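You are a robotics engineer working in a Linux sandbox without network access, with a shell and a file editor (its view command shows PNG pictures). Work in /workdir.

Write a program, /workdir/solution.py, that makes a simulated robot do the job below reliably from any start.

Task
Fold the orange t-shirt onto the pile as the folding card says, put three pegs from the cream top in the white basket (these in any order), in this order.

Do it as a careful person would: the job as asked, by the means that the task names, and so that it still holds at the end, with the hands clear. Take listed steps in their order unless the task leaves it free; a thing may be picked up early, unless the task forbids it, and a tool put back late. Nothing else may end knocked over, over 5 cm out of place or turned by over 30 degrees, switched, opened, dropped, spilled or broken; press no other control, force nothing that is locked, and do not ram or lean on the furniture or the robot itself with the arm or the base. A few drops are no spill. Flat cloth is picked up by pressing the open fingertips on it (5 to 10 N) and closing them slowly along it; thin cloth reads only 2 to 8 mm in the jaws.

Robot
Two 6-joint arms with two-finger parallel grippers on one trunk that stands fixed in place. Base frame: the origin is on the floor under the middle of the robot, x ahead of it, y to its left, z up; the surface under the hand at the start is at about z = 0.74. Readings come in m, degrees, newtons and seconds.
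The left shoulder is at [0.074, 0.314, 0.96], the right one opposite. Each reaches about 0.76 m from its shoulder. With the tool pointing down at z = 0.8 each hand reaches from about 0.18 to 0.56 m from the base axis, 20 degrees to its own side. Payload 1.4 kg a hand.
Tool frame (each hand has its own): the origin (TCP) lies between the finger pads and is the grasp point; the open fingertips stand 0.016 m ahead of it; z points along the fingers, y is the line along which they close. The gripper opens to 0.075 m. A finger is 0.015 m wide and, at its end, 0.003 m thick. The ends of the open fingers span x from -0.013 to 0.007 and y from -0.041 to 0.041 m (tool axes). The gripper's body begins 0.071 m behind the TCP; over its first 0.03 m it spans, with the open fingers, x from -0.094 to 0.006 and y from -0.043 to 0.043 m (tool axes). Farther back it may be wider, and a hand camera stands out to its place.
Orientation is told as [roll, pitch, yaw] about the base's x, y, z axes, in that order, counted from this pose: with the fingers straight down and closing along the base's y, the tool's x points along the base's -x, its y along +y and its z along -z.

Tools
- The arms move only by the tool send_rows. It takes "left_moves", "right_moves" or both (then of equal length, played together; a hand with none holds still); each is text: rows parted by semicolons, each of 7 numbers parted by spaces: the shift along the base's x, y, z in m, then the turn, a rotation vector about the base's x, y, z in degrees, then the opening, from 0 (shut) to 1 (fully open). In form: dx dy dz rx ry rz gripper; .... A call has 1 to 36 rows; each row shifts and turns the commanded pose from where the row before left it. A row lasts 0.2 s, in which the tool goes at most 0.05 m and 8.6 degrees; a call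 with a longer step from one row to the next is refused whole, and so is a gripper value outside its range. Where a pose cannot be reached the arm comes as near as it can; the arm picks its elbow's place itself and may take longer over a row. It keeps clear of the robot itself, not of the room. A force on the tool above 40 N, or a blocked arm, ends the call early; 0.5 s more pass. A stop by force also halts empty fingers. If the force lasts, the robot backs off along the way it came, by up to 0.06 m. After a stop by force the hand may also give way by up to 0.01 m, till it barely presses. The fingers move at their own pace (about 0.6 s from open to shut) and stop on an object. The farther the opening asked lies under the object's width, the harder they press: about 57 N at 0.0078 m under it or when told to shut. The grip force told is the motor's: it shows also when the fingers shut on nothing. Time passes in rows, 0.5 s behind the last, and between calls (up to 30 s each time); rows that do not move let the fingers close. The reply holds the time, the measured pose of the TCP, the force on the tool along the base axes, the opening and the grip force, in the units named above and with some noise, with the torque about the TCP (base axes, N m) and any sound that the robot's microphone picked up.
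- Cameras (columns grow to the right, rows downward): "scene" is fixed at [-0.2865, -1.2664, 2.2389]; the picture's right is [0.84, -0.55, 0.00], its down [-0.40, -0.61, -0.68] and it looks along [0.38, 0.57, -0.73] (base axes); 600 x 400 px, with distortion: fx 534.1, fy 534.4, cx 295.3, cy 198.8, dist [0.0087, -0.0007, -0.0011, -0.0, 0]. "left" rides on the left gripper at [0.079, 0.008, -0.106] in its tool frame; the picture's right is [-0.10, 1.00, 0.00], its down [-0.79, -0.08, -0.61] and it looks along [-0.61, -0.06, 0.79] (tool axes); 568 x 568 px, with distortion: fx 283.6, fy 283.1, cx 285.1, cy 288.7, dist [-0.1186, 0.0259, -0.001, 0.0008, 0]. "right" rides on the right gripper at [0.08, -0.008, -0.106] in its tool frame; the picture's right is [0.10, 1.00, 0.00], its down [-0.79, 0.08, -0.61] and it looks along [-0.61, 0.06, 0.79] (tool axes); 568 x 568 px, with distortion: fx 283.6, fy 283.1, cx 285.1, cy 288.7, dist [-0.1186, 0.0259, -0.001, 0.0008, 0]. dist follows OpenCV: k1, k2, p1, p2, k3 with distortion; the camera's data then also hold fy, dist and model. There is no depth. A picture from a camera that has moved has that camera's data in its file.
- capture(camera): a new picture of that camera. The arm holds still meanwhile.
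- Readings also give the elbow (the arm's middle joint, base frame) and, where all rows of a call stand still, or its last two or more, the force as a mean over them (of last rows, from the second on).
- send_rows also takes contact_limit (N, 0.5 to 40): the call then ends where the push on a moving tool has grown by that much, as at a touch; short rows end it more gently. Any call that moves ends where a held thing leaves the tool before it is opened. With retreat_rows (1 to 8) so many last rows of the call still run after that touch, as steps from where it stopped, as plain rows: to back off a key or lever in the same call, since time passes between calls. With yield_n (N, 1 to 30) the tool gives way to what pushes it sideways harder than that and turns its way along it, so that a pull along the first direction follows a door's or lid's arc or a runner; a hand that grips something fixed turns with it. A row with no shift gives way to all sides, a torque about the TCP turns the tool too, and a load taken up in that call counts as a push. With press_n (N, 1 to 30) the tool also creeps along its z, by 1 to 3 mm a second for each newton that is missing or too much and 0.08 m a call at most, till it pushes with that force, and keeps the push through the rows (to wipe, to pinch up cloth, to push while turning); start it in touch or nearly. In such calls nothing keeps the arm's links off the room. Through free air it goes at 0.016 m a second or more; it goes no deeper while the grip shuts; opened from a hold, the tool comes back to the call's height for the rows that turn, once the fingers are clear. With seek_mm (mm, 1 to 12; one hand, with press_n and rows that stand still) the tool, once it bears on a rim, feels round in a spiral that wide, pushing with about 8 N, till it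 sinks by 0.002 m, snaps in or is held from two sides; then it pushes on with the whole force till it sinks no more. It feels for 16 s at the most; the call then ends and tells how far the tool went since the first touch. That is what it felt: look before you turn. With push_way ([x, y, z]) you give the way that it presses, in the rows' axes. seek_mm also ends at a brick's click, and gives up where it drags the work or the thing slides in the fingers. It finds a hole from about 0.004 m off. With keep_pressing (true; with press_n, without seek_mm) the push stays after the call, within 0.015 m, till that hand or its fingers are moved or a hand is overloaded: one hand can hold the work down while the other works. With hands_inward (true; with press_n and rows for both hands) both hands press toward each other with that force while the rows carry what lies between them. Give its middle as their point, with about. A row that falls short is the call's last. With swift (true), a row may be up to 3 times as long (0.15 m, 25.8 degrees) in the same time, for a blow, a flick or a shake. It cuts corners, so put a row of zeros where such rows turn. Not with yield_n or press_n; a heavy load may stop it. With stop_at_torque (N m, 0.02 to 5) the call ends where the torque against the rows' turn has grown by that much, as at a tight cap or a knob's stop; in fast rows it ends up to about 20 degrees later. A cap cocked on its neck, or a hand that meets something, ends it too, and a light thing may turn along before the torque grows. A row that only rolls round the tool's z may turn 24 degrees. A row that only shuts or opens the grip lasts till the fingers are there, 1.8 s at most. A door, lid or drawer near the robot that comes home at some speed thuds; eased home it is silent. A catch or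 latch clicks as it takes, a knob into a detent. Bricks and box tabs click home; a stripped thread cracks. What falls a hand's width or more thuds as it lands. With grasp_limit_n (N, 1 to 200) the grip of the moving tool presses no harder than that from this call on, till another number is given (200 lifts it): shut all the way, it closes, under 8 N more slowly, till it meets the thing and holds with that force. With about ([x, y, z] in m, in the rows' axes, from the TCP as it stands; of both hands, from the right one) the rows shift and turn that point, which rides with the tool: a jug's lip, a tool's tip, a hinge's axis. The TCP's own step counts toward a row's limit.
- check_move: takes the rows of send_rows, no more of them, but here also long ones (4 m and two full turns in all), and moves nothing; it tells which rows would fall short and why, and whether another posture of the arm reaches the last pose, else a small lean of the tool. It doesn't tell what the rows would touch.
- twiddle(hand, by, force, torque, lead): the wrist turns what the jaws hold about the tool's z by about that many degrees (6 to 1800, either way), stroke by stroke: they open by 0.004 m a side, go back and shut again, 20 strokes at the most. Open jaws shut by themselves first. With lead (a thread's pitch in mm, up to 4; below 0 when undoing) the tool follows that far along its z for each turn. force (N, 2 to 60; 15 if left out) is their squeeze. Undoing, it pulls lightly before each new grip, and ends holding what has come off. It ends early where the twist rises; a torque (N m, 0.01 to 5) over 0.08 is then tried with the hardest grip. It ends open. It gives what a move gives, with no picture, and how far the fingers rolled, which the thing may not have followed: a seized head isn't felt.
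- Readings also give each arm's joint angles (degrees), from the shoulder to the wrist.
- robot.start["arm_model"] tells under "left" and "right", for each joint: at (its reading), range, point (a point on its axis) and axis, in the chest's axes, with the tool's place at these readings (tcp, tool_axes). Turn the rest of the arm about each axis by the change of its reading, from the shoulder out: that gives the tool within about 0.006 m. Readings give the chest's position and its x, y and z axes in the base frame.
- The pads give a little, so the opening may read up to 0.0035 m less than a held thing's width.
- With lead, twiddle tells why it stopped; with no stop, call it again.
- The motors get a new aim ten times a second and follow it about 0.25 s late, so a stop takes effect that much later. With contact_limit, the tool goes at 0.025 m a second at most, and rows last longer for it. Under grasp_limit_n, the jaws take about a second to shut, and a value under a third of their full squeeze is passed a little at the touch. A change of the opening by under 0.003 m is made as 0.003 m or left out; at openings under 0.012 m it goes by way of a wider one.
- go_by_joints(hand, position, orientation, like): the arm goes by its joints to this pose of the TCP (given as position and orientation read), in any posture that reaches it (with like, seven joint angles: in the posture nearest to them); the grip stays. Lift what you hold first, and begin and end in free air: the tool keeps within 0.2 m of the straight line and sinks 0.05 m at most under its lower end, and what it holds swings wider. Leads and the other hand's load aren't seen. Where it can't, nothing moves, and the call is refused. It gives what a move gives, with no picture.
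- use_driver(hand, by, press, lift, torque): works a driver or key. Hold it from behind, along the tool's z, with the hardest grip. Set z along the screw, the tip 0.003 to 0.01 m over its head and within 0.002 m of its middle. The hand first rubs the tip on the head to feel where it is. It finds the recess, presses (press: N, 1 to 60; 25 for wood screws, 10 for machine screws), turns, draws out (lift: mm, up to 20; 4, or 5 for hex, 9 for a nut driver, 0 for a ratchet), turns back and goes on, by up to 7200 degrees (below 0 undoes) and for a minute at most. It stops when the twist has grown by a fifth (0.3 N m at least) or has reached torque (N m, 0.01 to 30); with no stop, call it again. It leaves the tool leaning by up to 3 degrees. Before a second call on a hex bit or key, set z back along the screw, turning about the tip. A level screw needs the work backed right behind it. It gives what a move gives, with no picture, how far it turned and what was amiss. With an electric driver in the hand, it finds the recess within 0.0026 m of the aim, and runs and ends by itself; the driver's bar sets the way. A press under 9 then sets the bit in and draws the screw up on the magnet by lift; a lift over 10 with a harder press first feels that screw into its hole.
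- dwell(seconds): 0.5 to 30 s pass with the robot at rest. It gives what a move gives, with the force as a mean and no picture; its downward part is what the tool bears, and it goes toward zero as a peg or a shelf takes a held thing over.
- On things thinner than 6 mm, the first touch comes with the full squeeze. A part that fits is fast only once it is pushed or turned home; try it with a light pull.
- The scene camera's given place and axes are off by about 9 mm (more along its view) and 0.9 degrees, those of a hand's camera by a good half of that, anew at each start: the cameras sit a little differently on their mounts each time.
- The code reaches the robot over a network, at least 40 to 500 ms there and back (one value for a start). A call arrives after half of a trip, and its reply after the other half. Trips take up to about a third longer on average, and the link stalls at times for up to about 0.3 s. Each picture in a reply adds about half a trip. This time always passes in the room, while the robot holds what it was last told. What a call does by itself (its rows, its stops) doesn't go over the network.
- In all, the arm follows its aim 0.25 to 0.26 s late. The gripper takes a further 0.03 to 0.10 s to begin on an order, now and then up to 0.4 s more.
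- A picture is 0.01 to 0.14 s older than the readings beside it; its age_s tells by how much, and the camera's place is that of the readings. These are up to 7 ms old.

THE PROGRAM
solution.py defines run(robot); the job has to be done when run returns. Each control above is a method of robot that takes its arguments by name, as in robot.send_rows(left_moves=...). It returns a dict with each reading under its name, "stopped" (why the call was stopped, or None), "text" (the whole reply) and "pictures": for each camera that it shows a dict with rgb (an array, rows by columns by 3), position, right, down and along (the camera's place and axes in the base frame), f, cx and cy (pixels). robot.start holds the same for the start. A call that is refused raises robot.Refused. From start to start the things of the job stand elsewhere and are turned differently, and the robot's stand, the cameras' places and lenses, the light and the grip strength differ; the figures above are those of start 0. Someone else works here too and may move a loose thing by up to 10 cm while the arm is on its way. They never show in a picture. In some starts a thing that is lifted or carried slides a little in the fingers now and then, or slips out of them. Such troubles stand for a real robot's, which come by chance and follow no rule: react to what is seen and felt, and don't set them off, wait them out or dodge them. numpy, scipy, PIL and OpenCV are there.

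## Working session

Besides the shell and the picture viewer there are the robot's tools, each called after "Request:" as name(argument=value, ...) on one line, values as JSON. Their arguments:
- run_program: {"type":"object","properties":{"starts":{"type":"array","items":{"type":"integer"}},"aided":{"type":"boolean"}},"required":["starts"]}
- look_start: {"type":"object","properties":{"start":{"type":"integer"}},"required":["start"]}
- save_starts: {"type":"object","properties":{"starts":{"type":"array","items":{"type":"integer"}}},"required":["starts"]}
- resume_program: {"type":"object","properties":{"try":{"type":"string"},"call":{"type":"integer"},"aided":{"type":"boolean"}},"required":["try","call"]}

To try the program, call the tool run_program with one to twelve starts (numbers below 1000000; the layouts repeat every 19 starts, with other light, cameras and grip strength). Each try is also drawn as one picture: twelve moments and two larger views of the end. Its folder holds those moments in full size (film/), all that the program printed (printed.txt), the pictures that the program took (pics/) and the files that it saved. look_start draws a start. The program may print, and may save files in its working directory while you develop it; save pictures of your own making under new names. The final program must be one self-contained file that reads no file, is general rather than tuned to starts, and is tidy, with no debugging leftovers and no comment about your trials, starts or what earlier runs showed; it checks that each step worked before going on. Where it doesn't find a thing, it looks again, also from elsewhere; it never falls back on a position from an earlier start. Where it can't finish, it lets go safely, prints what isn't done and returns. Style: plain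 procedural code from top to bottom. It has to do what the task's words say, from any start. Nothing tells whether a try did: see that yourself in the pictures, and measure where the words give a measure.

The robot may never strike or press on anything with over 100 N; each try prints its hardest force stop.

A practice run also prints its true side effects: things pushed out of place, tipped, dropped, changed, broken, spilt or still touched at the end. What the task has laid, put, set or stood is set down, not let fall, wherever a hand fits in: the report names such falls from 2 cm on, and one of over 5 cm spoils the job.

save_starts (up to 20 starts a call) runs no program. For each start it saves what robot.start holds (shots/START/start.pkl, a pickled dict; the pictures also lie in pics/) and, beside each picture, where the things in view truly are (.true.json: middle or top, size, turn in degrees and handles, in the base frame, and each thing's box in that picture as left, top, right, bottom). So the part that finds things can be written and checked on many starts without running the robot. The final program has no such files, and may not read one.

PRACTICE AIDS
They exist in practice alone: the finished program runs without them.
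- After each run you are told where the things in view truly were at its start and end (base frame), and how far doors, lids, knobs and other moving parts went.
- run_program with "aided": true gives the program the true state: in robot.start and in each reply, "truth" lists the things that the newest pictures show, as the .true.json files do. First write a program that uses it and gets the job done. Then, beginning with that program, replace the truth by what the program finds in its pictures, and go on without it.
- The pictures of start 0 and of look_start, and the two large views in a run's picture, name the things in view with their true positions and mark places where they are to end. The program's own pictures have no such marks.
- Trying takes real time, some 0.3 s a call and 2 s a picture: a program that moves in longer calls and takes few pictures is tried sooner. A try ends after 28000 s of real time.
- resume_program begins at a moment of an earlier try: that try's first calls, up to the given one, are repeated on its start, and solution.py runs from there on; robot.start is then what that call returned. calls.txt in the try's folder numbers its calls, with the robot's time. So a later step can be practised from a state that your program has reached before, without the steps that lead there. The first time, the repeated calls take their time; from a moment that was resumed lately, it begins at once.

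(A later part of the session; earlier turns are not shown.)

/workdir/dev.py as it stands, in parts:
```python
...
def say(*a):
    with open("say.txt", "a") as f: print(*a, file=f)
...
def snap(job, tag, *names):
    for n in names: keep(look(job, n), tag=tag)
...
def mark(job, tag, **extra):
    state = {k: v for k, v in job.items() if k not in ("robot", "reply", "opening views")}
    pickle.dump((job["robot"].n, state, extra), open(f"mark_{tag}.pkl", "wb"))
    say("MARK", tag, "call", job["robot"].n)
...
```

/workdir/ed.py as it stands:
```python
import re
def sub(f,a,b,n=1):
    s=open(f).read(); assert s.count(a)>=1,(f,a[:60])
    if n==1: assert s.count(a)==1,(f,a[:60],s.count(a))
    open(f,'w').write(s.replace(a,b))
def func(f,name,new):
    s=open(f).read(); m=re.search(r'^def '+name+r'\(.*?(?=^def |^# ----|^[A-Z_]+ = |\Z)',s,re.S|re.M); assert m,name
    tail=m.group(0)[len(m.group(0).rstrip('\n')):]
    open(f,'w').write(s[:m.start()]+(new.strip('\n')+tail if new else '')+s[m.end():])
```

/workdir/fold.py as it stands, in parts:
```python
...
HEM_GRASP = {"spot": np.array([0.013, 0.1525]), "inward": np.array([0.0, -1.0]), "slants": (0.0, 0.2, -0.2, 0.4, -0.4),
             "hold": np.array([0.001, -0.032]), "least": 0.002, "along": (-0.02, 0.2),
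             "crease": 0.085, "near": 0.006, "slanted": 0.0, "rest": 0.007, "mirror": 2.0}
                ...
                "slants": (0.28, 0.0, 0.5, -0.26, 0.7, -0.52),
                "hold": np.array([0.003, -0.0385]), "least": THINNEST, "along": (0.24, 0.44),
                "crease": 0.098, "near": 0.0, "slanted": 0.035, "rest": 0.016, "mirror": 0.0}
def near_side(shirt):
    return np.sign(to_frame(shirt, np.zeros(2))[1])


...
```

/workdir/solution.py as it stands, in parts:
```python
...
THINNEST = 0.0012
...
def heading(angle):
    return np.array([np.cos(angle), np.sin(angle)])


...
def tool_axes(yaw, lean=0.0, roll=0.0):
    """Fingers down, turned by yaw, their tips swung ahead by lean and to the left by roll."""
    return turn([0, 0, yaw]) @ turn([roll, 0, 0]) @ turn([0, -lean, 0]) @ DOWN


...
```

View /workdir/v/a.png

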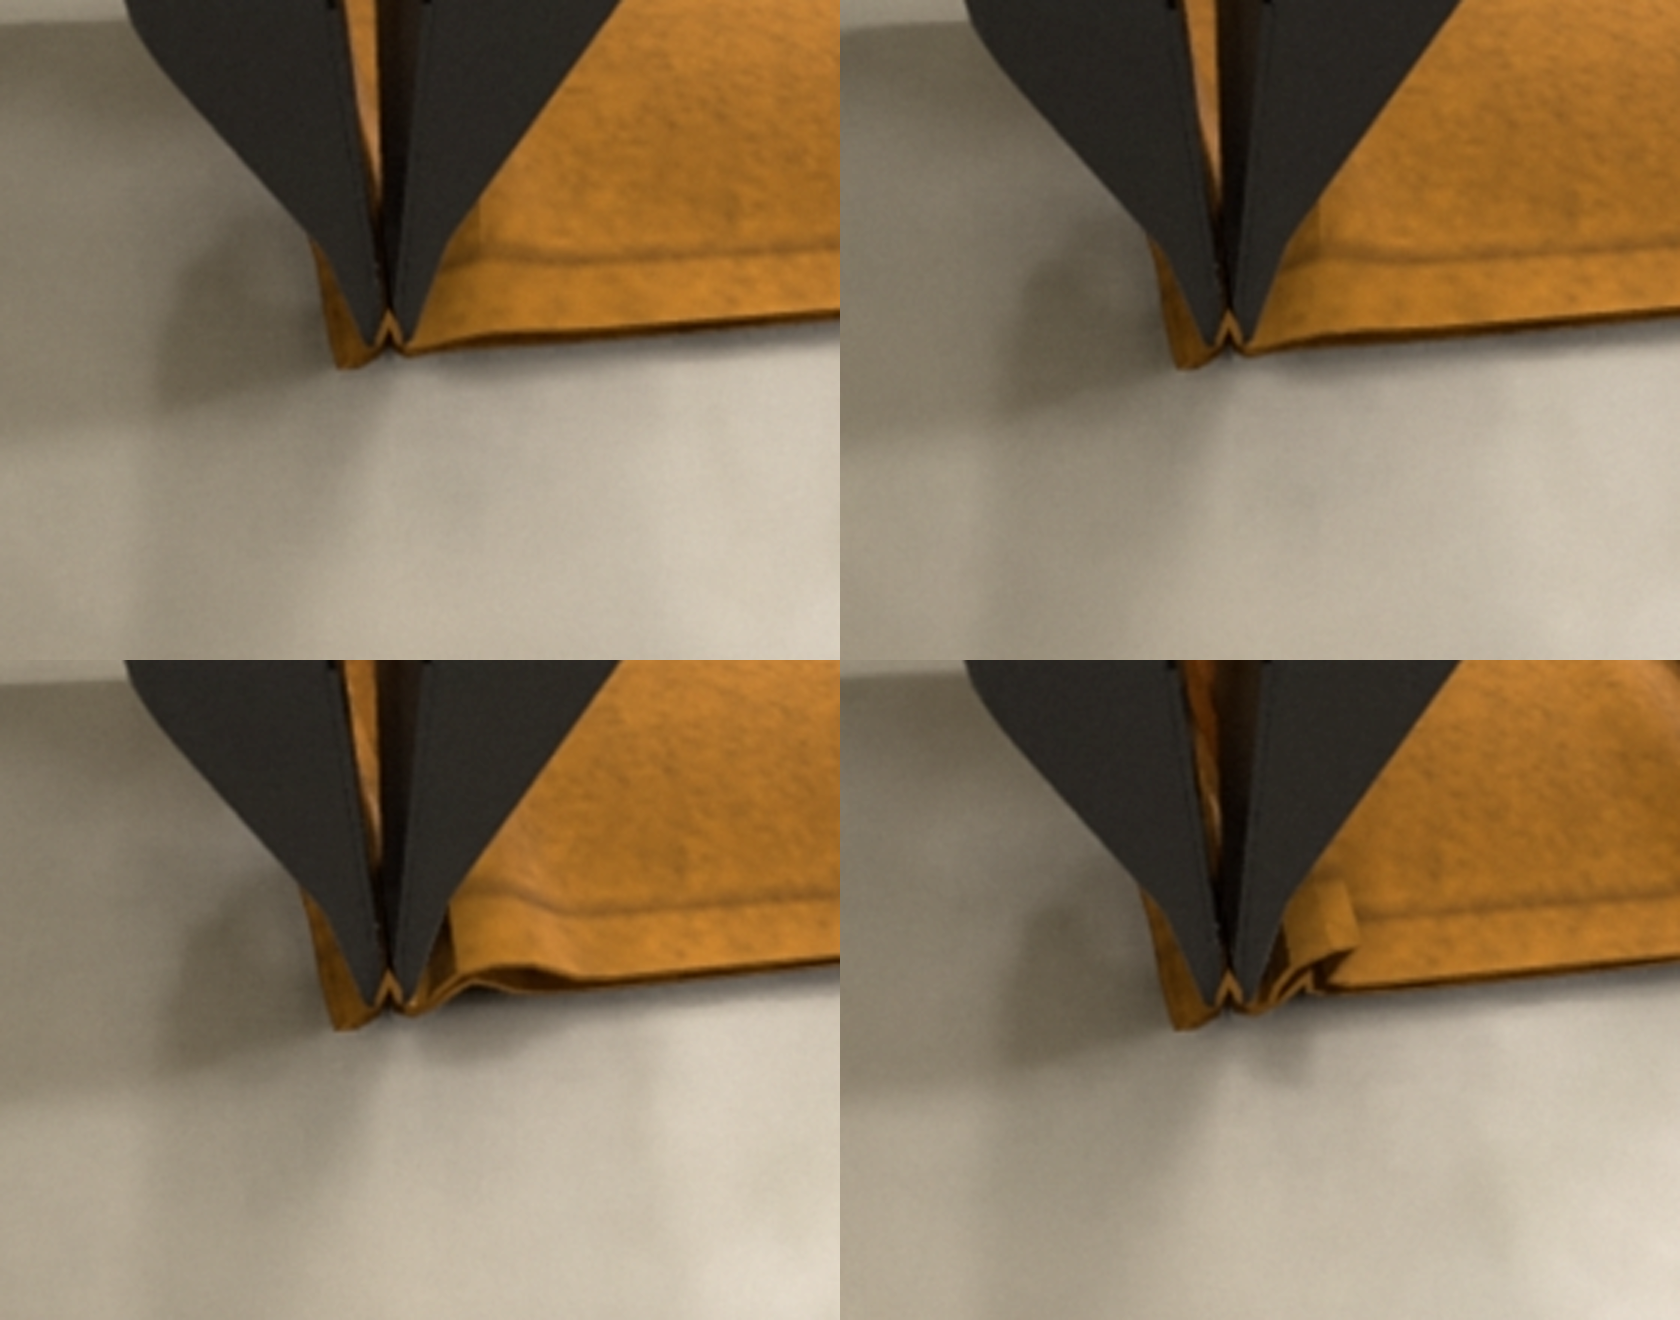

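```bash
cd /workdir && cat dev.py | head -90; cat exp.py | head -60; cat > hw.py <<'E'
import pickle,glob,sys,numpy as np
import matplotlib; matplotlib.use('Agg')
E
cat > hw.py <<'E'
import pickle,glob,sys,numpy as np
rows=[]
for f in sorted(glob.glob('runs/*/log.pkl')):
    run=f.split('/')[1]
    if int(run[:3])<21 or int(run[:3]) in (27,28): continue
    L=pickle.load(open(f,'rb'))
    def shirt(r):
        for t in r.get('truth') or []:
            if t['name']=='orange t-shirt' and 'own_corners' in t: return t
    s0=shirt(L[0][2])
    if not s0 or s0.get('lies_open',0)<.95: continue
    hem='left' if np.mean([c[1] for c in s0['own_corners'][:2]])>s0['centre'][1] else 'right'
    k=0; shuts=[]; last=s0
    for i,(n,kw,r) in enumerate(L):
        if n=='send_rows' and kw.get('grasp_limit_n') in (50,200) and hem+'_moves' in kw: shuts.append(i)
        if n=='capture' and L[i-1][0]!='capture':
            t=shirt(r) or shirt(L[i+1][2])
            if t and shuts:
                a=np.array(last['own_corners'])[:2]; b=np.array(t['own_corners'])[:2]; j=np.linalg.norm(a-b,axis=1).argmax()
                inw=a[1-j,:2]-a[j,:2]; inw/=np.linalg.norm(inw)
                P=lambda i: np.array(L[i][2][hem+'_position'])
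                s=[x for x in shuts if L[x][1]['grasp_limit_n']==50][-1]; e=shuts[-1]
                slide=(P(s)-P(s-1))[:2]@inw; sink=(P(s)-P(s-1))[2]
                carry=(P(e+1)-P(e))[:2]@inw; moved=(b[j,:2]-a[j,:2])@inw; other=(b[1-j,:2]-a[1-j,:2])@inw
                rows.append((int(run[:3]),int(run[14-5:]),k,hem=='left',1000*L[e][2][hem+'_width'],1000*slide,1000*sink,1000*carry,1000*moved,1000*other,1000*b[j,2]-740))
                shuts=[]; k+=1
                if k==2: break
            if t: last=t
R=np.array(rows,float); np.save('v/hw.npy',R)
np.set_printoptions(precision=1,suppress=True,linewidth=200,threshold=100000)
for k in (0,1):
    S=R[R[:,2]==k]; S=S[S[:,4].argsort()]; print(S[:22]); print('mean of rest',S[22:].mean(0)); print('sd',S[22:].std(0))
E
python3 hw.py
```

```text
# ================================================================ development only
import os, pickle, time, sys, traceback
np.set_printoptions(precision=4, suppress=True, linewidth=200)
LOG, T0, JOB = [], time.time(), {}
def say(*a):
    with open("say.txt", "a") as f: print(*a, file=f)
class Spy:
    def __init__(self, robot):
        self.robot, self.start, self.n, self.refused = robot, robot.start, 0, robot.Refused
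        self.Refused = robot.Refused
        LOG.append(("start", {}, robot.start))
    def __getattr__(self, name):
        def call(**kw):
            r = getattr(self.robot, name)(**kw); self.n += 1
            LOG.append((name, kw, r))
            if "t" in r:
                extra = [l for l in r["text"].split("\n") if any(w in l for w in ("reach", "sound", "heard", "itself", "left the", "slid"))]
                say(f"  #{self.n} {name} {[k for k in kw if 'moves' not in k]} t={r['t']} wall={time.time()-T0:.0f} stop={r['stopped']}", *[f"| {h[0]} {r[h+'_position']} F{r[h+'_force']} w{r[h+'_width']} {r[h+'_gripper_force']}" for h in HANDS if h + "_moves" in kw], *extra)
            return r
        return call
def start_number():
    return int(os.getcwd().split("start")[-1].split("_")[0])
def truth(name):
    for _, _, r in LOG[::-1]:
        for t in r.get("truth", []):
            if t["name"] == name and "centre" in t: return t
def truth_frame(T):
    c = np.array(T['own_corners'])[:, :2]; o = (c[0] + c[1]) / 2; u = (c[2] + c[3]) / 2 - o
    v = (c[0] - c[1]) + (c[3] - c[2]); u2 = np.array([v[1], -v[0]]); u = u2 * np.sign(u2 @ u)
    return np.r_[o, bearing(u)]
SHOTS, STAGE = [], ["survey"]
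def stage(tag): STAGE[0] = tag
def snap(job, tag, *names):
    for n in names: keep(look(job, n), tag=tag)
def keep(*views, tag=None):
    for v in views: SHOTS.append((tag or STAGE[0], {k: x for k, x in v.items() if k not in ("smooth", "edges", "tint")}))
def miss(job, hands):
    out = []
    for h in hands:
        tip, axes = true_pose(job, h)
        out += [h[0], np.round((tip - job[h]["goal"][0]) * 1000, 1), "rot", np.round(np.degrees(axes.T @ turn_vector(axes @ job[h]["goal"][1].T)), 1)]
    return out
def as_mine(job, t, turn_by=0):
    return np.r_[to_world(job["first"], to_frame(job["true0"], np.array((t.get("centre") or t["top"])[:2]))), wrap(np.radians(t["yaw"] + turn_by) + wrap(job["first"][2] - job["true0"][2]))]
def all_truth(): return [t for _, _, r in LOG for t in r.get("truth", [])]
def true_pile(job):
    T = [t for t in all_truth() if t["name"] == "folded orange t-shirt" and "centre" in t and t["centre"][2] > 0.76]
    return as_mine(job, T[-1], 90) if T and "true0" in job else np.zeros(3)
def true_on_pile():
    A = [t for t in all_truth() if "centre" in t]; P = [t for t in A if t["name"] == "folded orange t-shirt" and t["centre"][2] > .76]; S = [t for t in A if t["name"] == "orange t-shirt"][-1]
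    if not P: return None
    f = np.r_[P[-1]["centre"][:2], np.radians(P[-1]["yaw"] + 90)]; C = 1000 * to_frame(f, np.array(S["corners"])); C = C[np.argsort(np.arctan2(C[:, 1], C[:, 0]))]
    return (1000 * to_frame(f, np.array(S["centre"]))).round().tolist(), round(1000 * bearing(C[1] - C[0] + C[2] - C[3])), round(1000 * (bearing(C[3] - C[0]) - np.pi / 2)), "top", round(1000 * (S["top_z"] - .782))
def true_stack():
    A = [t for t in all_truth() if t["name"] == "folded orange t-shirt" and "centre" in t]; P = [t for t in A if t["centre"][2] > .76]; Q = [t for t in A if t["centre"][2] < .76]
    return (np.round(1000 * to_frame(np.r_[P[-1]["centre"][:2], np.radians(P[-1]["yaw"] + 90)], np.array(Q[-1]["centre"]))), Q[-1]["yaw"] - P[-1]["yaw"]) if P and Q else None
def true_peg(job, found):
    T = [as_mine(job, t) for t in LOG[-1][2].get("truth", []) if t["name"] == "peg"]
    return min([(found - t)[:2] * 1000 for t in T], key=np.linalg.norm) if T else None
def mark(job, tag, **extra):
    state = {k: v for k, v in job.items() if k not in ("robot", "reply", "opening views")}
    pickle.dump((job["robot"].n, state, extra), open(f"mark_{tag}.pkl", "wb"))
    say("MARK", tag, "call", job["robot"].n)
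_run = run
def run(robot):
    try:
        _run(Spy(robot))
    except Exception:
        say(traceback.format_exc()); print(traceback.format_exc()[-300:])
    finally:
        pickle.dump(SHOTS, open("shots.pkl", "wb"))
        pickle.dump([(a, b, {k: v for k, v in c.items() if k != "pictures"}) for a, b, c in LOG], open("log.pkl", "wb"))
def mock_patch(m):
    global track, fold_line, find_shape, blue_things
    fold_line = lambda *a, **k: np.poly1d([0.092])
    track = lambda views, frame, *a, **k: frame
    _find = find_shape
    find_shape = lambda views, votes, outline, *a: (JOB.get('job', {}).get('pile', m.pile), 1.0) if outline is PILE else (m.basket, 1.0) if outline is BASKET else _find(views, votes, outline, *a)
    blue_things = lambda view: [(p.copy(), PEG) for p in m.pegs] + m.trays
    global unfolded_parts, print_patches, find_near, within_reach, true_on_pile
    global check_square
    unfolded_parts = check_square = lambda *a: {}
    true_on_pile = lambda: 0
    print_patches = lambda *a: 6
    find_near = lambda job, views, frame, *a: frame
    _within = within_reach
    def within_reach(job, hand, tip, axes, *a):
        out = _within(job, hand, tip, axes, *a); caller = sys._getframe(1).f_code.co_name; gap = np.linalg.norm(out[0] - tip)


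# ---------------------------------------------------------------- the job

def run(robot):
    job = begin(robot)
    undone = ["the t-shirt is not folded onto the pile", "the pegs are not in the basket"]
    try:
        shirt = survey(job)
        job["true0"] = truth_frame(truth("orange t-shirt"))  # dev
        stage("around")
        find_things(job, shirt)
        mark(job, "survey", shirt=shirt)
        strip = fold_sides(job, shirt)
        strip, views = turn_strip(job, strip)
        packet = half_fold(job, strip, views)
        packet = turn_packet(job, packet)
        lay_on_pile(job, packet)
        undone.pop(0)
        gather_pegs(job)
    except Exception as trouble:
        print(f"Not done: {' and '.join(undone)}: {trouble}")
        say("TROUBLE", traceback.format_exc()[-900:])
        free_hands(job)
    park(job, HANDS)
[[ 22.   64.    0.    1.    2.1   6.8   0.8  88.7 123.7 -13.   15. ]
 [ 21.   47.    0.    1.    2.2   7.1   0.3  91.4 129.5 -10.6  14. ]
 [ 26.   30.    0.    0.    2.2   5.6   0.4  90.1 125.8 -10.9  15. ]
 [ 25.   52.    0.    0.    2.2   6.6   0.4  91.5 125.8  -9.9  14. ]
 [ 25.   39.    0.    0.    2.2   6.9   0.4  83.6 134.4 -13.5  18. ]
 [ 30.   86.    0.    0.    2.2   7.    0.7  76.9 123.2  -9.1  16. ]
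 [ 31.  105.    0.    0.    2.2   6.2   0.7   0.  124.1 -13.1  19. ]
 [ 25.   59.    0.    0.    2.3   5.1   0.3  85.1 136.6 -10.7  17. ]
 [ 26.   71.    0.    0.    2.3   7.3   0.5  92.2 135.5   4.3  15. ]
 [ 31.  110.    0.    1.    2.3   4.8   0.7   0.  127.9 -19.9  14. ]
 [ 25.   81.    0.    1.    2.3   7.7   0.   88.4 133.8 -14.8  15. ]
 [ 32.  116.    0.    0.    2.4   6.2   0.9   0.  121.1 -11.9  17. ]
 [ 21.   48.    0.    0.    2.4   7.6   0.6  88.5 135.3 -13.1  16. ]
 [ 30.   77.    0.    0.    2.4   5.5   0.8  65.2 128.2  -6.   21. ]
 [ 31.  119.    0.    1.    2.4   6.9   0.2  75.8 121.4 -10.8  11. ]
 [ 22.   21.    0.    0.    2.4   6.9   0.6  90.1 140.1 -11.9  19. ]
 [ 31.  109.    0.    0.    2.5   8.7   0.5  77.5 124.6  -7.3  20. ]
 [ 21.   51.    0.    0.    2.5   7.5   0.2  91.9 140.6 -17.8  17. ]
 [ 32.  130.    0.    1.    2.5   5.3   0.4  79.8 116.8 -11.7  15. ]
 [ 34.  222.    0.    0.    2.5   6.6   0.5  79.  146.4 -14.4  22. ]
 [ 23.   32.    0.    0.    2.6   6.9   0.6  90.1 141.8 -18.   16. ]
 [ 25.   55.    0.    0.    2.6   6.2   1.    0.  145.2  -8.5  16. ]]
mean of rest [ 27.1  86.3   0.    0.6   3.    6.3   0.3  76.9 137.7 -12.6  19.9]
sd [ 4.2 58.9  0.   0.5  0.3  1.9  0.4 24.9  8.5  3.9  4. ]
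[[ 21.   47.    1.    1.    1.7   1.4   0.   93.8 131.   12.    9. ]
 [ 25.   66.    1.    1.    2.    5.    0.1  66.2 109.9 -14.9  12. ]
 [ 31.  119.    1.    1.    2.1  -1.2  -0.4  93.  158.   10.   17. ]
 [ 24.   26.    1.    1.    2.2   1.5  -0.1  92.  162.2  12.1  18. ]
 [ 30.   85.    1.    1.    2.2   6.    0.4  92.7 149.9  -7.   20. ]
 [ 30.  100.    1.    1.    2.2  -3.3  -0.3   0.  136.  -10.   10. ]
 [ 30.   83.    1.    1.    2.2   4.9   0.4  88.8 140.    8.   16. ]
 [ 22.   28.    1.    1.    2.2   6.5   0.6  91.  147.1  18.   16. ]
 [ 29.   90.    1.    0.    2.4   0.3  -0.5  87.  139.   10.7  11. ]
 [ 25.   52.    1.    0.    2.5  -2.7  -0.1   0.  135.7  29.6  15. ]
 [ 29.   91.    1.    1.    2.7   9.1   0.   82.6 162.   33.   18. ]
 [ 32.  138.    1.    1.    2.7  -1.7  -0.2  94.2 153.    3.   25. ]
 [ 21.   45.    1.    1.    2.7  -1.3  -0.5  94.  157.1  14.8  28. ]
 [ 24.   22.    1.    1.    2.7   4.9   0.5  89.5 144.1  -4.3  17. ]
 [ 25.   81.    1.    1.    2.7  -1.6  -0.5  93.3 170.   14.9  17. ]
 [ 26.   71.    1.    0.    2.8   0.9  -0.4   0.  147.4   7.   20. ]
 [ 34.  214.    1.    1.    2.8  -3.4  -0.8  95.1 169.9   6.   29. ]
 [ 29.  118.    1.    0.    2.8  -1.9  -0.3  96.9 151.3   0.7  22. ]
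 [ 23.   64.    1.    1.    2.9   7.5   0.6  85.  160.   20.1  18. ]
 [ 23.   62.    1.    1.    2.9   5.6   0.9  87.3 163.   -2.   18. ]
 [ 26.   70.    1.    0.    2.9  -0.7  -0.4  94.3 148.1   2.   25. ]
 [ 31.  109.    1.    0.    2.9  -0.1  -0.3  95.  163.9  -4.   21. ]]
mean of rest [ 27.1  85.    1.    0.4   3.3   2.6  -0.1  83.8 156.6   8.8  20.4]
sd [ 4.4 59.9  0.   0.5  0.2  4.2  0.4 23.4 10.   7.7  4.3]
```

```bash
cd /workdir; sed -n 1383,1420p final.py; sed -n 1494,1610p final.py; grep -n "def fold_over" -A34 fold.py; grep -n "def fold_side" -A16 fold.py | head -70; cat build.sh; for f in core cloth see fold half xfer pegs exp dev; do cmp $f.py old/${f}_035.py; done
```

```text
# ---------------------------------------------------------------- onto the pile

def measure_packet(job, packet):
    """The folded shirt's frame, from its middle toward its collar, and the pictures that show it."""
    views = overview(job, packet[:2] - [0.02, 0])
    fitted = find_near(job, views, packet, PACKET, PACKET_HEIGHTS[1])
    fitted = track(views, fitted, PACKET, np.array([True, False, True, True]), PACKET_HEIGHTS)
    return fitted, views


def turning_place(job, packet):
    """A free place for the packet, turned round, so far to the left that the pile finds room within both hands' reach."""
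    points, things = filled(PACKET), things_on_table(job)
    angle = np.clip(0.2, job["pile"][2] - 0.26, job["pile"][2] + 0.26)
    wanted = max(0.08, job["pile"][1] + 0.42)
    places = [np.array([x, y, np.pi + angle]) for x in np.arange(0.36, 0.51, 0.01) for y in np.arange(-0.16, 0.17, 0.01)]
    return cheapest(places, lambda place: 4 * abs(place[1] - wanted) + 1.5 * place[0],
                    lambda place: max(crowding(job, things, to_world(packet + share * (place - packet), points))
                                      for share in (0.3, 0.55, 0.7, 0.85, 1.0)))


def turn_packet(job, packet):
    """Slides the packet round, a quarter turn at a time, till its collar is toward the robot."""
    packet = measure_packet(job, packet)[0]
    goal = turning_place(job, packet)
    for _ in range(4):
        then = (packet + goal) / 2 if goal[2] - packet[2] > 2.0 else goal
        holds = {}
        for hand in HANDS:
            spot = SIDE[hand] * heading((np.pi - packet[2] - then[2]) / 2)
            spot *= min(0.086, 0.068 / max(abs(spot[1]), 0.1))
            holds[hand] = (spot, steady_yaw(job, hand, spot, packet, then), 0.32)
        slide(job, holds, frames_between(packet, then, CENTRE), CLOTH + 0.005, hover=0.055)
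        packet = measure_packet(job, then)[0]
        if abs(packet[2] - goal[2]) < 0.25 and np.linalg.norm(packet[:2] - goal[:2]) < 0.035:
            return packet
    raise Trouble("the folded t-shirt does not turn round")

def take_packet(job, packet):
    """Pinches the packet by the corners of its open end, which is toward the robot; returns what pinch_end does."""
    for least in (0.005, 0.0041):
        packet, views = measure_packet(job, packet)
        held = pinch_end(job, views, shifted(packet, 0.1) - [0, 0, np.pi], OPEN_END, least)
        if held is not None:
            return held
    raise Trouble("the fingers do not get hold of the folded t-shirt")


def hanging_skew(job):
    """How askew the hanging packet would come to lie: the edge that swings toward a camera seems to hang lower."""
    left, right = (true_pose(job, hand)[0] for hand in HANDS)
    frame, lengths = np.r_[(left + right)[:2] / 2, bearing(left - right) - np.pi / 2], []
    u, below = np.meshgrid(np.arange(-0.06, 0.08, 0.002), np.arange(0.05, 0.26, 0.002))
    for hand in HANDS:
        view = look(job, hand)
        points = to_world(frame, np.dstack([u, np.full(u.shape, SIDE[hand] * HALF_WIDTH)]))
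        cloth = sample(view, orange_mask(view), points, (left[2] + right[2]) / 2 - below)
        lengths.append(below[cloth.any(1).argmin(), 0])
    return np.clip(-0.03 - 1.6 * (lengths[0] - lengths[1]), -0.12, 0.04) if min(lengths) > 0.09 else -0.03


def turn_over(job, packet):
    """Lifts the packet by its open end and lays it on the pile, fold first, so that its print comes up."""
    first, aside, v, more = take_packet(job, packet)
    high, top, taut = PILE_TOP + 0.205, PILE_TOP + 0.152, v + 0.003
    carry_end(job, [(shifted(first, 0.3 * z), CLOTH + z, min(v + 0.03 * z, taut))
                    for z in np.linspace(0.016, high - CLOTH, 11)])
    pile = shifted(job["pile"] - [0, 0, hanging_skew(job)], 0.0, aside + 0.005)
    near, far = shifted(pile, -PILE[1, 0] - 0.03), shifted(pile, 0.06 - 0.3 * sum(more.values()))
    carry_end(job, [(step, high, taut) for step in frames_between(shifted(first, 0.3 * (high - CLOTH)), near, CENTRE)[1:]]
              + [(near, z, taut) for z in np.linspace(high, top, 4)])
    carry_end(job, arch(near, far, top, PILE_TOP + 0.016, taut, 1.8))
    let_go(job, {hand: (1.1 + 18 * more[hand]) * heading(far[2] + SIDE[hand] * 0.1) for hand in HANDS}, 0.33)


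def pat_flat(job, hand):
    """Presses the shirt on the pile down with the open fingertips, across its middle and near its corners."""
    pile, legs = job["pile"], []
    for spot in ([0, -0.05], [0, 0], [0, 0.05], [-0.075, 0.045], [-0.075, -0.045], [0.07, -0.045], [0.07, 0.045]):
        tip, axes = within_reach(job, hand, at(to_world(pile, spot), PILE_TOP + 0.002), tool_axes(pile[2]))
        above = within_reach(job, hand, tip + 0.055 * UP, axes) + (0.7,)
        legs += [(FAST, {hand: above}), (0.02, {hand: (tip, axes, 0.7)}), (FAST, {}), (FAST, {hand: above})]
    move(job, *legs)


def push_pile(job, length, swing):
    """Pushes the pile along this arc with the open fingertips low against its left side.

    Where the arm stretches out, its joints' friction holds the hand up, so the hand is aimed lower there.
    """
    hand, pile = "right", job["pile"]
    frames = [np.r_[pile[:2] + share * length * heading(pile[2] - np.pi / 2 + share * swing / 2), pile[2] + share * swing]
              for share in np.linspace(0, 1, int(length / 0.02) + 3)]
    spot = np.array([np.clip(-0.022 * swing / length, -0.036, 0.04), PILE[1, 1] + 0.004])
    stretching = [unit(to_world(frame, spot) - job[hand]["base"]) @ heading(frame[2] - np.pi / 2) for frame in frames]
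    lows = np.interp(stretching, [0.15, 0.45], [0.0145, 0.009])
    stations = ([(pile, 0.03, 0.1)]
                + [(pile, 0.03 * share, lows[0] + share * (0.016 - lows[0])) for share in (1, 0.67, 0.33)]
                + [(frame, 0.0, low) for frame, low in zip(frames, lows)]
                + [(frames[-1], 0.025, 0.018), (frames[-1], 0.03, 0.1)])
    ways = [[(at(to_world(frame, spot + [0, off]), TABLE + z), tool_axes(frame[2] + yaw, lean))
             for frame, off, z in stations] for yaw, lean in ((np.pi / 2, -0.3), (-np.pi / 2, 0.66))]
    poses = min(ways, key=lambda poses: max(strain(job, {hand: pose}) for pose in (poses[1], poses[-3])))
    poses = [within_reach(job, hand, *pose) + (1.0,) for pose in poses]
    travel(job, {hand: poses[0]})
    move(job, (0.025, {hand: poses[1]}))
    trim(job, [hand], np.array([1, 1, 0.3]))
    for part in [[2, 3, 4]] + np.array_split(np.arange(5, len(poses) - 2), 2):
        carry(job, {hand: [poses[i] for i in part]})
        job[hand]["trim"] += np.clip(0.6 * (TABLE + 0.0105 - true_pose(job, hand)[0][2]), -0.005, 0.003) * UP
    move(job, (0.02, {hand: poses[-2]}), (FAST, {hand: poses[-1]}))
    job["pile"] = frames[-1]


def push_home(job, home):
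    """Pushes the pile back to where it stood, a stretch at a time; tells whether it is there."""
    known = job["pile"]
    measure_pile(job, PILE_TOP + 0.022)
    skew = np.array([0, 0, np.clip(job["pile"][2] - known[2], -0.15, 0.15)])
    for _ in range(7):
        job["pile"] = job["pile"] - skew
        length, swing, _ = next_push(job["pile"], home)
        if length < 0.02:
            break
        push_pile(job, length + 0.005, swing)
        measure_pile(job, PILE_TOP + 0.022)
    return np.linalg.norm(job["pile"][:2] - home[:2]) < 0.045 and abs(job["pile"][2] - home[2]) < 0.45


def print_patches(view, packet, z):
    """How many of the print's coloured patches the picture shows on a folded shirt."""
    r, g, b = np.moveaxis(sample(view, smooth(view), grid(packet, (-0.1, 0.05), (-0.13, 0.13), 0.0015), z), -1, 0)
    colours, count = (b > 0.55 * r) * (1 + (g > 0.8 * r) + (g > 1.2 * r)), 0
    for colour in (1, 2, 3):
        mask = cv2.morphologyEx((colours == colour).astype(np.uint8), cv2.MORPH_OPEN, np.ones((3, 3), np.uint8))
        areas = cv2.connectedComponentsWithStats(mask)[2][1:, cv2.CC_STAT_AREA]
        count += np.sum((35 < areas) & (areas < 300))
    return count


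def check_print(job):
    if print_patches(look_at_pile(job), job["pile"], PILE_TOP + 0.018) < 3:
        raise Trouble("the t-shirt does not lie on the pile with its print up")


def check_square(job):
    """Says so if the picture shows cloth well outside the pile's outline."""
    view = look_at_pile(job)
    points = grid(job["pile"], (-0.18, 0.18), (-0.16, 0.16), 0.004)
    uv = to_frame(job["pile"], points[sample(view, orange_mask(view), points, PILE_TOP) > 0])
    outside = (np.abs(uv) > PILE[1] + 0.02).any(1).sum()
    if outside > 20:
        print("Not done well: a part of the t-shirt sticks out from the pile.")


90:def fold_over(job, shirt, side, parts):
91-    """Lifts these parts of one side and lays them over onto the back; returns the frame that the shirt is drawn to."""
92-    places = pinch(job, {hand: part["least"] for hand, part in parts.items()},
93-                   lambda hand, deeper: flap_grasp(job, shirt, side, hand, parts[hand], deeper))
94-    if places is None:
95-        return shirt
96-    flip, onward = np.array([1, side]), -side * heading(shirt[2] + np.pi / 2)
97-    paths, strokes = {hand: [] for hand in parts}, {}
98-    for hand, part in parts.items():
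99-        start, spot = (to_frame(shirt, point) * flip for point in (true_pose(job, hand)[0], places[hand][0]))
100-        yaw = bearing(places[hand][1][:, 1]) - np.pi / 2
101-        slant = -side * wrap(yaw - shirt[2], np.pi) - part["slants"][0]
102-        crease = part["crease"] + (part["near"] if side == near_side(shirt) else 0.0) + part["slanted"] * max(slant, 0.0)
103-        held, axis, upright = spot + part["hold"], crease + 0.010, tool_axes(yaw + side * part["mirror"] * slant)
104-        for t in np.linspace(0.2, np.pi, 14):
105-            share = t / np.pi
106-            r = (start[1] - axis) * (1 - share) + max(held[1] - crease, 0.02) * share
107-            uv = np.array([start[0] * (1 - share) + held[0] * share, axis + r * np.cos(t)])
108-            z = 0.007 + (0.7 * (1 - 0.28 * share) * r + 0.008) * np.sin(t) + (part["rest"] - 0.007) * share ** 3
109-            axes = between((0, places[hand][1], 0), (0, upright, 0), share)[1]
110-            tip = at(to_world(shirt, uv * flip), CLOTH + z)
111-            paths[hand].append(within_reach(job, hand, tip, within_roll(job, hand, tip, axes), 0.8) + (0.0,))
112-        strokes[hand] = onward * min(1 + 30 * (part["spot"][1] - spot[1]), 1.6)
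113-    carry(job, paths)
114-    say("end", *miss(job, parts))
115-    trim(job, [hand for hand in parts if shortfall(job, hand)[2] < 0], 0.8 * UP)
116-    let_go(job, strokes)
117-    return shirt - np.r_[0.008 * onward, 0]
118-
119-
120-def unfolded_parts(views, shirt, side):
121-    """The parts of this side that still lie outside the crease, each with its outermost spot."""
122-    parts = {}
123-    for hand, part in flap_parts(shirt).items():
124-        points = grid(shirt, part["along"], sorted((side * 0.13, side * (part["spot"][1] + 0.02))), 0.004)
134:def fold_side(job, shirt, side, outline, sides=None):
135-    """Folds this side in till nothing of it lies outside; the shirt is then known by these sides of the outline."""
136-    parts = flap_parts(shirt)
137-    for _ in range(3):
138-        shirt = fold_over(job, shirt, side, parts)
139-        views = overview(job, to_world(shirt, MIDDLE))
140-        shirt = track(views, shirt, outline, sides)
141-        parts = unfolded_parts(views, shirt, side)
142-        if not parts:
143-            return shirt, views
144-        if len(parts) == 1:
145-            park(job, [hand for hand in HANDS if hand not in parts])
146-    raise Trouble("a side of the t-shirt does not stay folded in")
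147-
148-
149-def place_for_far_flap(job, shirt, side, shape):
150-    """A free place for the shirt, as near to the robot as can be, where both hands reach its far side."""
--
171:def fold_sides(job, shirt):
172-    """Folds the near side in, draws the shirt nearer and folds the far side in."""
173-    stage("flat")
174-    views = overview(job, to_world(shirt, MIDDLE))
175-    shirt = track(views, find_near(job, views, shirt, OUTLINE, CLOTH), OUTLINE)
176-    side = near_side(shirt)
177-    rest = clip_outline(OUTLINE, side, 0.04)
178-    flat_sides = sides_within(rest, side, 0.04)
179-    stage("near")
180-    shirt, views = fold_side(job, shirt, side, rest, flat_sides)
181-    near = fold_line(views, shirt, side)
182-    say("NEAR", near([0, 0.42]))
183-    mark(job, "near", shirt=shirt)
184-    goal = place_for_far_flap(job, shirt, side, clip_outline(OUTLINE, side, HALF_WIDTH))
185-    spots = {hand: 0.34 if part is SLEEVE_GRASP else 0.05 for hand, part in flap_parts(shirt).items()}
186-    holds = {hand: ([u, side * (near(u) - 0.03)], -SIDE[hand], 0.0) for hand, u in spots.items()}
187-    slide(job, holds, frames_between(shirt, goal))
cat core.py consts.py cloth.py see.py fold.py half.py xfer.py pegs.py ${1:-exp.py} dev.py > solution.py
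```

```bash
cd /workdir && python3 - <<'E'
from ed import *
sub('fold.py','''    flip, onward = np.array([1, side]), -side * heading(shirt[2] + np.pi / 2)
''','''    if side != near_side(shirt): mark(job, "pinch", shirt=shirt, side=side, places=places)  # dev
    flip, onward = np.array([1, side]), -side * heading(shirt[2] + np.pi / 2)
''')
sub('fold.py','''        held, axis, upright = spot + part["hold"], crease + 0.010, tool_axes(yaw + side * part["mirror"] * slant)
''','''        slack = np.interp(job["reply"][hand + "_width"], [0.0021, 0.0027], [part["slack"], 0.0])
        say("SLACK", hand, job["reply"][hand + "_width"], slack, start, spot)
        held, axis = spot + part["hold"] + [0, slack], crease + 0.010
        upright = tool_axes(yaw + side * part["mirror"] * slant)
''')
sub('fold.py','''onward * min(1 + 30 * (part["spot"][1] - spot[1]), 1.6)
    carry(job, paths)
''','''onward * (min(1 + 30 * (part["spot"][1] - spot[1]), 1.6) - 15 * slack)
    if side != near_side(shirt): snap(job, "pinched", *[h for h in parts if parts[h]["slack"]])  # dev
    carry(job, paths)
    if side != near_side(shirt): snap(job, "carried", *[h for h in parts if parts[h]["slack"]])  # dev
''')
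sub('fold.py','''"hold": np.array([0.001, -0.032]), "least": 0.002,''','''"hold": np.array([0.001, -0.032]), "least": 0.002, "slack": 0.018,''')
sub('fold.py','''"least": THINNEST, "along"''','''"least": THINNEST, "slack": 0.0, "along"''')
s=open('exp.py').read()
a=s.index('        strip, views = turn_strip'); b=s.index('    except Exception')
open('exp_s.py','w').write(s[:a]+'        return\n'+s[b:])
E
sh build.sh exp_s.py && python3 -c "import ast;ast.parse(open('solution.py').read())"
```

```text
(no output)
```

Request:
run_program(starts=[244,47,66,119,100,52], aided=true)

```text
start 244: the program ran to its end; ended at 77 s after 54 calls; force stops 0; side effects: none; picture: runs/039_start244/film.png
truly, at the start (base frame, m): orange t-shirt middle [0.515, -0.141, 0.742], its own corners (two of the hem, then the upper outer ends) [[0.334, 0.079, 0.742], [0.666, 0.101, 0.742], [0.775, -0.239, 0.743], [0.271, -0.272, 0.743]], the middle of its top edge [0.529, -0.343, 0.742], 100% lying open; peg middle [0.419, 0.52, 0.746], turned -2.0 degrees; white basket top [0.48, 0.338, 0.744], turned -93.0 degrees; peg middle [0.647, 0.316, 0.746], turned -105.0 degrees; peg middle [0.275, -0.62, 0.746], turned 6.0 degrees; folded orange t-shirt middle [0.482, -0.506, 0.771], turned -112.0 degrees; folded orange t-shirt middle [0.48, -0.498, 0.75], turned -115.0 degrees; white basket middle [0.48, 0.338, 0.765], turned -93.0 degrees; blue scrap tray middle [0.33, -0.76, 0.751], turned -90.0 degrees
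truly, at the end (base frame, m): orange t-shirt middle [0.367, -0.135, 0.747], its own corners (two of the hem, then the upper outer ends) [[0.33, 0.088, 0.762], [0.371, 0.085, 0.767], [0.325, -0.246, 0.761], [0.402, -0.237, 0.754]], the middle of its top edge [0.378, -0.333, 0.742], 51% lying open; peg middle [0.419, 0.52, 0.746], turned -2.0 degrees; white basket top [0.48, 0.338, 0.744], turned -93.0 degrees; peg middle [0.647, 0.316, 0.746], turned -105.0 degrees; peg middle [0.275, -0.62, 0.746], turned 6.0 degrees; folded orange t-shirt middle [0.482, -0.506, 0.771], turned -112.0 degrees; folded orange t-shirt middle [0.48, -0.498, 0.75], turned -115.0 degrees; white basket middle [0.48, 0.338, 0.765], turned -93.0 degrees

start 47: the program ran to its end; ended at 87 s after 59 calls; force stops 0; side effects: none; picture: runs/039_start47/film.png
truly, at the start (base frame, m): orange t-shirt middle [0.464, -0.291, 0.742], its own corners (two of the hem, then the upper outer ends) [[0.332, -0.038, 0.742], [0.662, -0.086, 0.742], [0.697, -0.441, 0.743], [0.198, -0.369, 0.743]], the middle of its top edge [0.435, -0.492, 0.742], 100% lying open; peg middle [0.325, 0.187, 0.746], turned 14.0 degrees; white basket top [0.714, 0.191, 0.744], turned -161.0 degrees; peg middle [0.361, 0.283, 0.746], turned -129.0 degrees; peg middle [0.268, -0.806, 0.746], turned -33.0 degrees; folded orange t-shirt middle [0.431, -0.646, 0.771], turned -95.0 degrees; folded orange t-shirt middle [0.429, -0.647, 0.75], turned -98.0 degrees; blue scrap tray middle [0.28, -0.91, 0.751], turned -90.0 degrees
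truly, at the end (base frame, m): orange t-shirt middle [0.317, -0.279, 0.747], its own corners (two of the hem, then the upper outer ends) [[0.278, -0.05, 0.751], [0.337, -0.068, 0.762], [0.297, -0.388, 0.777], [0.277, -0.378, 0.763]], the middle of its top edge [0.326, -0.478, 0.742], 53% lying open; white basket top [0.714, 0.191, 0.744], turned -161.0 degrees; peg middle [0.361, 0.283, 0.746], turned -129.0 degrees; peg middle [0.268, -0.806, 0.746], turned -33.0 degrees; folded orange t-shirt middle [0.431, -0.646, 0.771], turned -95.0 degrees; folded orange t-shirt middle [0.429, -0.647, 0.75], turned -98.0 degrees

start 66: the program ran to its end; ended at 101 s after 59 calls; force stops 0; side effects: none; picture: runs/039_start66/film.png
truly, at the start (base frame, m): orange t-shirt middle [0.464, -0.291, 0.742], its own corners (two of the hem, then the upper outer ends) [[0.332, -0.038, 0.742], [0.662, -0.086, 0.742], [0.697, -0.441, 0.743], [0.198, -0.369, 0.743]], the middle of its top edge [0.435, -0.492, 0.742], 100% lying open; peg middle [0.325, 0.187, 0.746], turned 14.0 degrees; white basket top [0.714, 0.191, 0.744], turned -161.0 degrees; peg middle [0.361, 0.283, 0.746], turned -129.0 degrees; peg middle [0.268, -0.806, 0.746], turned -33.0 degrees; folded orange t-shirt middle [0.431, -0.646, 0.771], turned -95.0 degrees; folded orange t-shirt middle [0.429, -0.647, 0.75], turned -98.0 degrees
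truly, at the end (base frame, m): orange t-shirt middle [0.33, -0.277, 0.747], its own corners (two of the hem, then the upper outer ends) [[0.28, -0.052, 0.755], [0.366, -0.057, 0.76], [0.318, -0.394, 0.756], [0.351, -0.366, 0.761]], the middle of its top edge [0.347, -0.475, 0.742], 52% lying open; white basket top [0.714, 0.191, 0.744], turned -161.0 degrees; peg middle [0.268, -0.806, 0.746], turned -33.0 degrees; folded orange t-shirt middle [0.431, -0.646, 0.771], turned -95.0 degrees; folded orange t-shirt middle [0.429, -0.647, 0.75], turned -98.0 degrees

start 119: the program ran to its end; ended at 98 s after 65 calls; force stops 0; side effects: none; picture: runs/039_start119/film.png
truly, at the start (base frame, m): orange t-shirt middle [0.465, -0.242, 0.742], its own corners (two of the hem, then the upper outer ends) [[0.309, -0.002, 0.742], [0.642, -0.018, 0.742], [0.711, -0.368, 0.743], [0.207, -0.344, 0.743]], the middle of its top edge [0.455, -0.444, 0.742], 100% lying open; peg middle [0.44, 0.153, 0.746], turned 57.0 degrees; white basket top [0.76, 0.244, 0.744], turned 2.0 degrees; peg middle [0.249, -0.604, 0.746], turned 11.0 degrees; peg middle [0.431, 0.439, 0.746], turned 162.0 degrees
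truly, at the end (base frame, m): orange t-shirt middle [0.326, -0.231, 0.747], its own corners (two of the hem, then the upper outer ends) [[0.273, -0.008, 0.756], [0.359, -0.01, 0.76], [0.307, -0.349, 0.758], [0.347, -0.33, 0.756]], the middle of its top edge [0.345, -0.427, 0.742], 53% lying open; peg middle [0.44, 0.153, 0.746], turned 57.0 degrees; white basket top [0.76, 0.244, 0.744], turned 2.0 degrees; peg middle [0.249, -0.604, 0.746], turned 11.0 degrees; peg middle [0.431, 0.439, 0.746], turned 162.0 degrees; folded orange t-shirt middle [0.454, -0.613, 0.771], turned -77.0 degrees; folded orange t-shirt middle [0.453, -0.603, 0.75], turned -80.0 degrees

start 100: the program ran to its end; ended at 101 s after 67 calls; force stops 0; side effects: none; picture: runs/039_start100/film.png
truly, at the start (base frame, m): orange t-shirt middle [0.465, -0.242, 0.742], its own corners (two of the hem, then the upper outer ends) [[0.309, -0.002, 0.742], [0.642, -0.018, 0.742], [0.711, -0.368, 0.743], [0.207, -0.344, 0.743]], the middle of its top edge [0.455, -0.444, 0.742], 100% lying open; peg middle [0.44, 0.153, 0.746], turned 57.0 degrees; white basket top [0.76, 0.244, 0.744], turned 2.0 degrees; peg middle [0.249, -0.604, 0.746], turned 11.0 degrees; peg middle [0.431, 0.439, 0.746], turned 162.0 degrees
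truly, at the end (base frame, m): orange t-shirt middle [0.332, -0.234, 0.748], its own corners (two of the hem, then the upper outer ends) [[0.303, -0.01, 0.757], [0.374, -0.017, 0.755], [0.295, -0.346, 0.766], [0.336, -0.325, 0.751]], the middle of its top edge [0.334, -0.433, 0.742], 56% lying open; peg middle [0.44, 0.153, 0.746], turned 57.0 degrees; white basket top [0.76, 0.244, 0.744], turned 2.0 degrees; peg middle [0.249, -0.604, 0.746], turned 11.0 degrees; peg middle [0.431, 0.439, 0.746], turned 162.0 degrees; folded orange t-shirt middle [0.454, -0.613, 0.771], turned -77.0 degrees; folded orange t-shirt middle [0.453, -0.603, 0.75], turned -80.0 degrees

start 52: the program ran to its end; ended at 102 s after 64 calls; force stops 0; side effects: none; picture: runs/039_start52/film.png
truly, at the start (base frame, m): orange t-shirt middle [0.564, -0.179, 0.742], its own corners (two of the hem, then the upper outer ends) [[0.774, -0.372, 0.742], [0.448, -0.44, 0.742], [0.293, -0.118, 0.743], [0.787, -0.015, 0.743]], the middle of its top edge [0.522, 0.019, 0.742], 100% lying open; peg middle [0.351, -0.554, 0.746], turned 69.0 degrees; peg middle [0.375, 0.275, 0.746], turned -159.0 degrees; peg middle [0.361, 0.157, 0.746], turned -86.0 degrees; folded orange t-shirt middle [0.555, -0.605, 0.771], turned -76.0 degrees; folded orange t-shirt middle [0.554, -0.596, 0.75], turned -79.0 degrees; white basket middle [0.573, 0.258, 0.765], turned -124.0 degrees; blue scrap tray middle [0.38, -0.81, 0.751], turned -90.0 degrees
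truly, at the end (base frame, m): orange t-shirt middle [0.366, -0.104, 0.746], its own corners (two of the hem, then the upper outer ends) [[0.398, -0.307, 0.762], [0.344, -0.327, 0.751], [0.376, 0.007, 0.755], [0.393, -0.025, 0.763]], the middle of its top edge [0.341, 0.094, 0.742], 57% lying open; peg middle [0.351, -0.554, 0.746], turned 69.0 degrees; white basket top [0.572, 0.257, 0.744], turned -125.0 degrees; peg middle [0.375, 0.275, 0.746], turned -159.0 degrees; peg middle [0.361, 0.157, 0.746], turned -86.0 degrees; white basket middle [0.572, 0.257, 0.765], turned -125.0 degrees
```

```bash
cd /workdir && cp final.py solution.py; for r in runs/039*; do echo $r; grep -E "SLACK|MARK pinch" $r/say.txt; done; cat > sf.py <<'E'
import sys,pickle,cv2,numpy as np
cols=[]
for r in sys.argv[1:]:
    S=pickle.load(open(r+'/shots.pkl','rb')); col=[]
    for tag in ('pinched','carried'):
        v=[v for t,v in S if t==tag][-1]; im=v['rgb'][::-1,::-1,::-1][220:400,150:450]; col.append(np.clip(im*1.3,0,255).astype(np.uint8))
    hand=v['name']; v=[v for t,v in S if v['name']==hand][-1]; col.append(cv2.resize(v['rgb'][::-1,::-1,::-1][240:540,130:430] if hand=='left' else v['rgb'][::-1,::-1,::-1][240:540,130:430],(300,300)))
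    im=np.vstack(col).copy(); cv2.putText(im,r.split('start')[-1],(3,16),0,.6,(0,255,255),2); cols.append(im)
cv2.imwrite('v/a.png',np.hstack(cols))
E
python3 sf.py runs/039*
```

```text
runs/039_start100
SLACK left 0.0029 0.0 [0.0147 0.1457] [0.013  0.1525]
SLACK right 0.0017 0.0 [0.3281 0.2337] [0.3279 0.2329]
MARK pinch call 60
SLACK left 0.0019 0.018 [0.0116 0.1516] [0.013  0.1485]
SLACK right 0.0024 0.0 [0.3318 0.242 ] [0.3335 0.2385]
runs/039_start119
SLACK left 0.0027 0.0 [0.0132 0.1466] [0.013  0.1525]
SLACK right 0.0018 0.0 [0.3247 0.2352] [0.3251 0.2301]
MARK pinch call 58
SLACK left 0.0033 0.0 [0.0133 0.1519] [0.013  0.1485]
SLACK right 0.0018 0.0 [0.3314 0.2433] [0.3335 0.2385]
runs/039_start244
SLACK left 0.0028 0.0 [0.0125 0.1484] [0.013  0.1525]
SLACK right 0.0025 0.0 [0.334  0.2341] [0.3335 0.2385]
MARK pinch call 47
SLACK left 0.003 0.0 [0.0131 0.1505] [0.013  0.1525]
SLACK right 0.0028 0.0 [0.3346 0.2367] [0.3335 0.2385]
runs/039_start47
SLACK left 0.0031 0.0 [0.013  0.1467] [0.013  0.1525]
SLACK right 0.0017 0.0 [0.3177 0.2232] [0.3167 0.2217]
MARK pinch call 52
SLACK left 0.002 0.018 [0.0095 0.1573] [0.013  0.1485]
SLACK right 0.002 0.0 [0.3321 0.2422] [0.3335 0.2385]
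runs/039_start52
SLACK left 0.0027 0.0 [0.332 0.233] [0.3335 0.2385]
SLACK right 0.0022 0.014999999999999993 [0.013  0.1462] [0.013  0.1525]
MARK pinch call 47
SLACK left 0.0015 0.0 [0.3324 0.2301] [0.3335 0.2385]
SLACK right 0.003 0.0 [0.0144 0.1514] [0.013  0.1525]
MARK pinch call 59
SLACK left 0.0022 0.0 [0.2989 0.2083] [0.3    0.2165]
runs/039_start66
SLACK left 0.0031 0.0 [0.012  0.1476] [0.013  0.1525]
SLACK right 0.0022 0.0 [0.3201 0.2254] [0.3195 0.2245]
MARK pinch call 52
SLACK left 0.0028 0.0 [0.008  0.1481] [0.013  0.1485]
SLACK right 0.0017 0.0 [0.3326 0.2419] [0.3335 0.2385]
```

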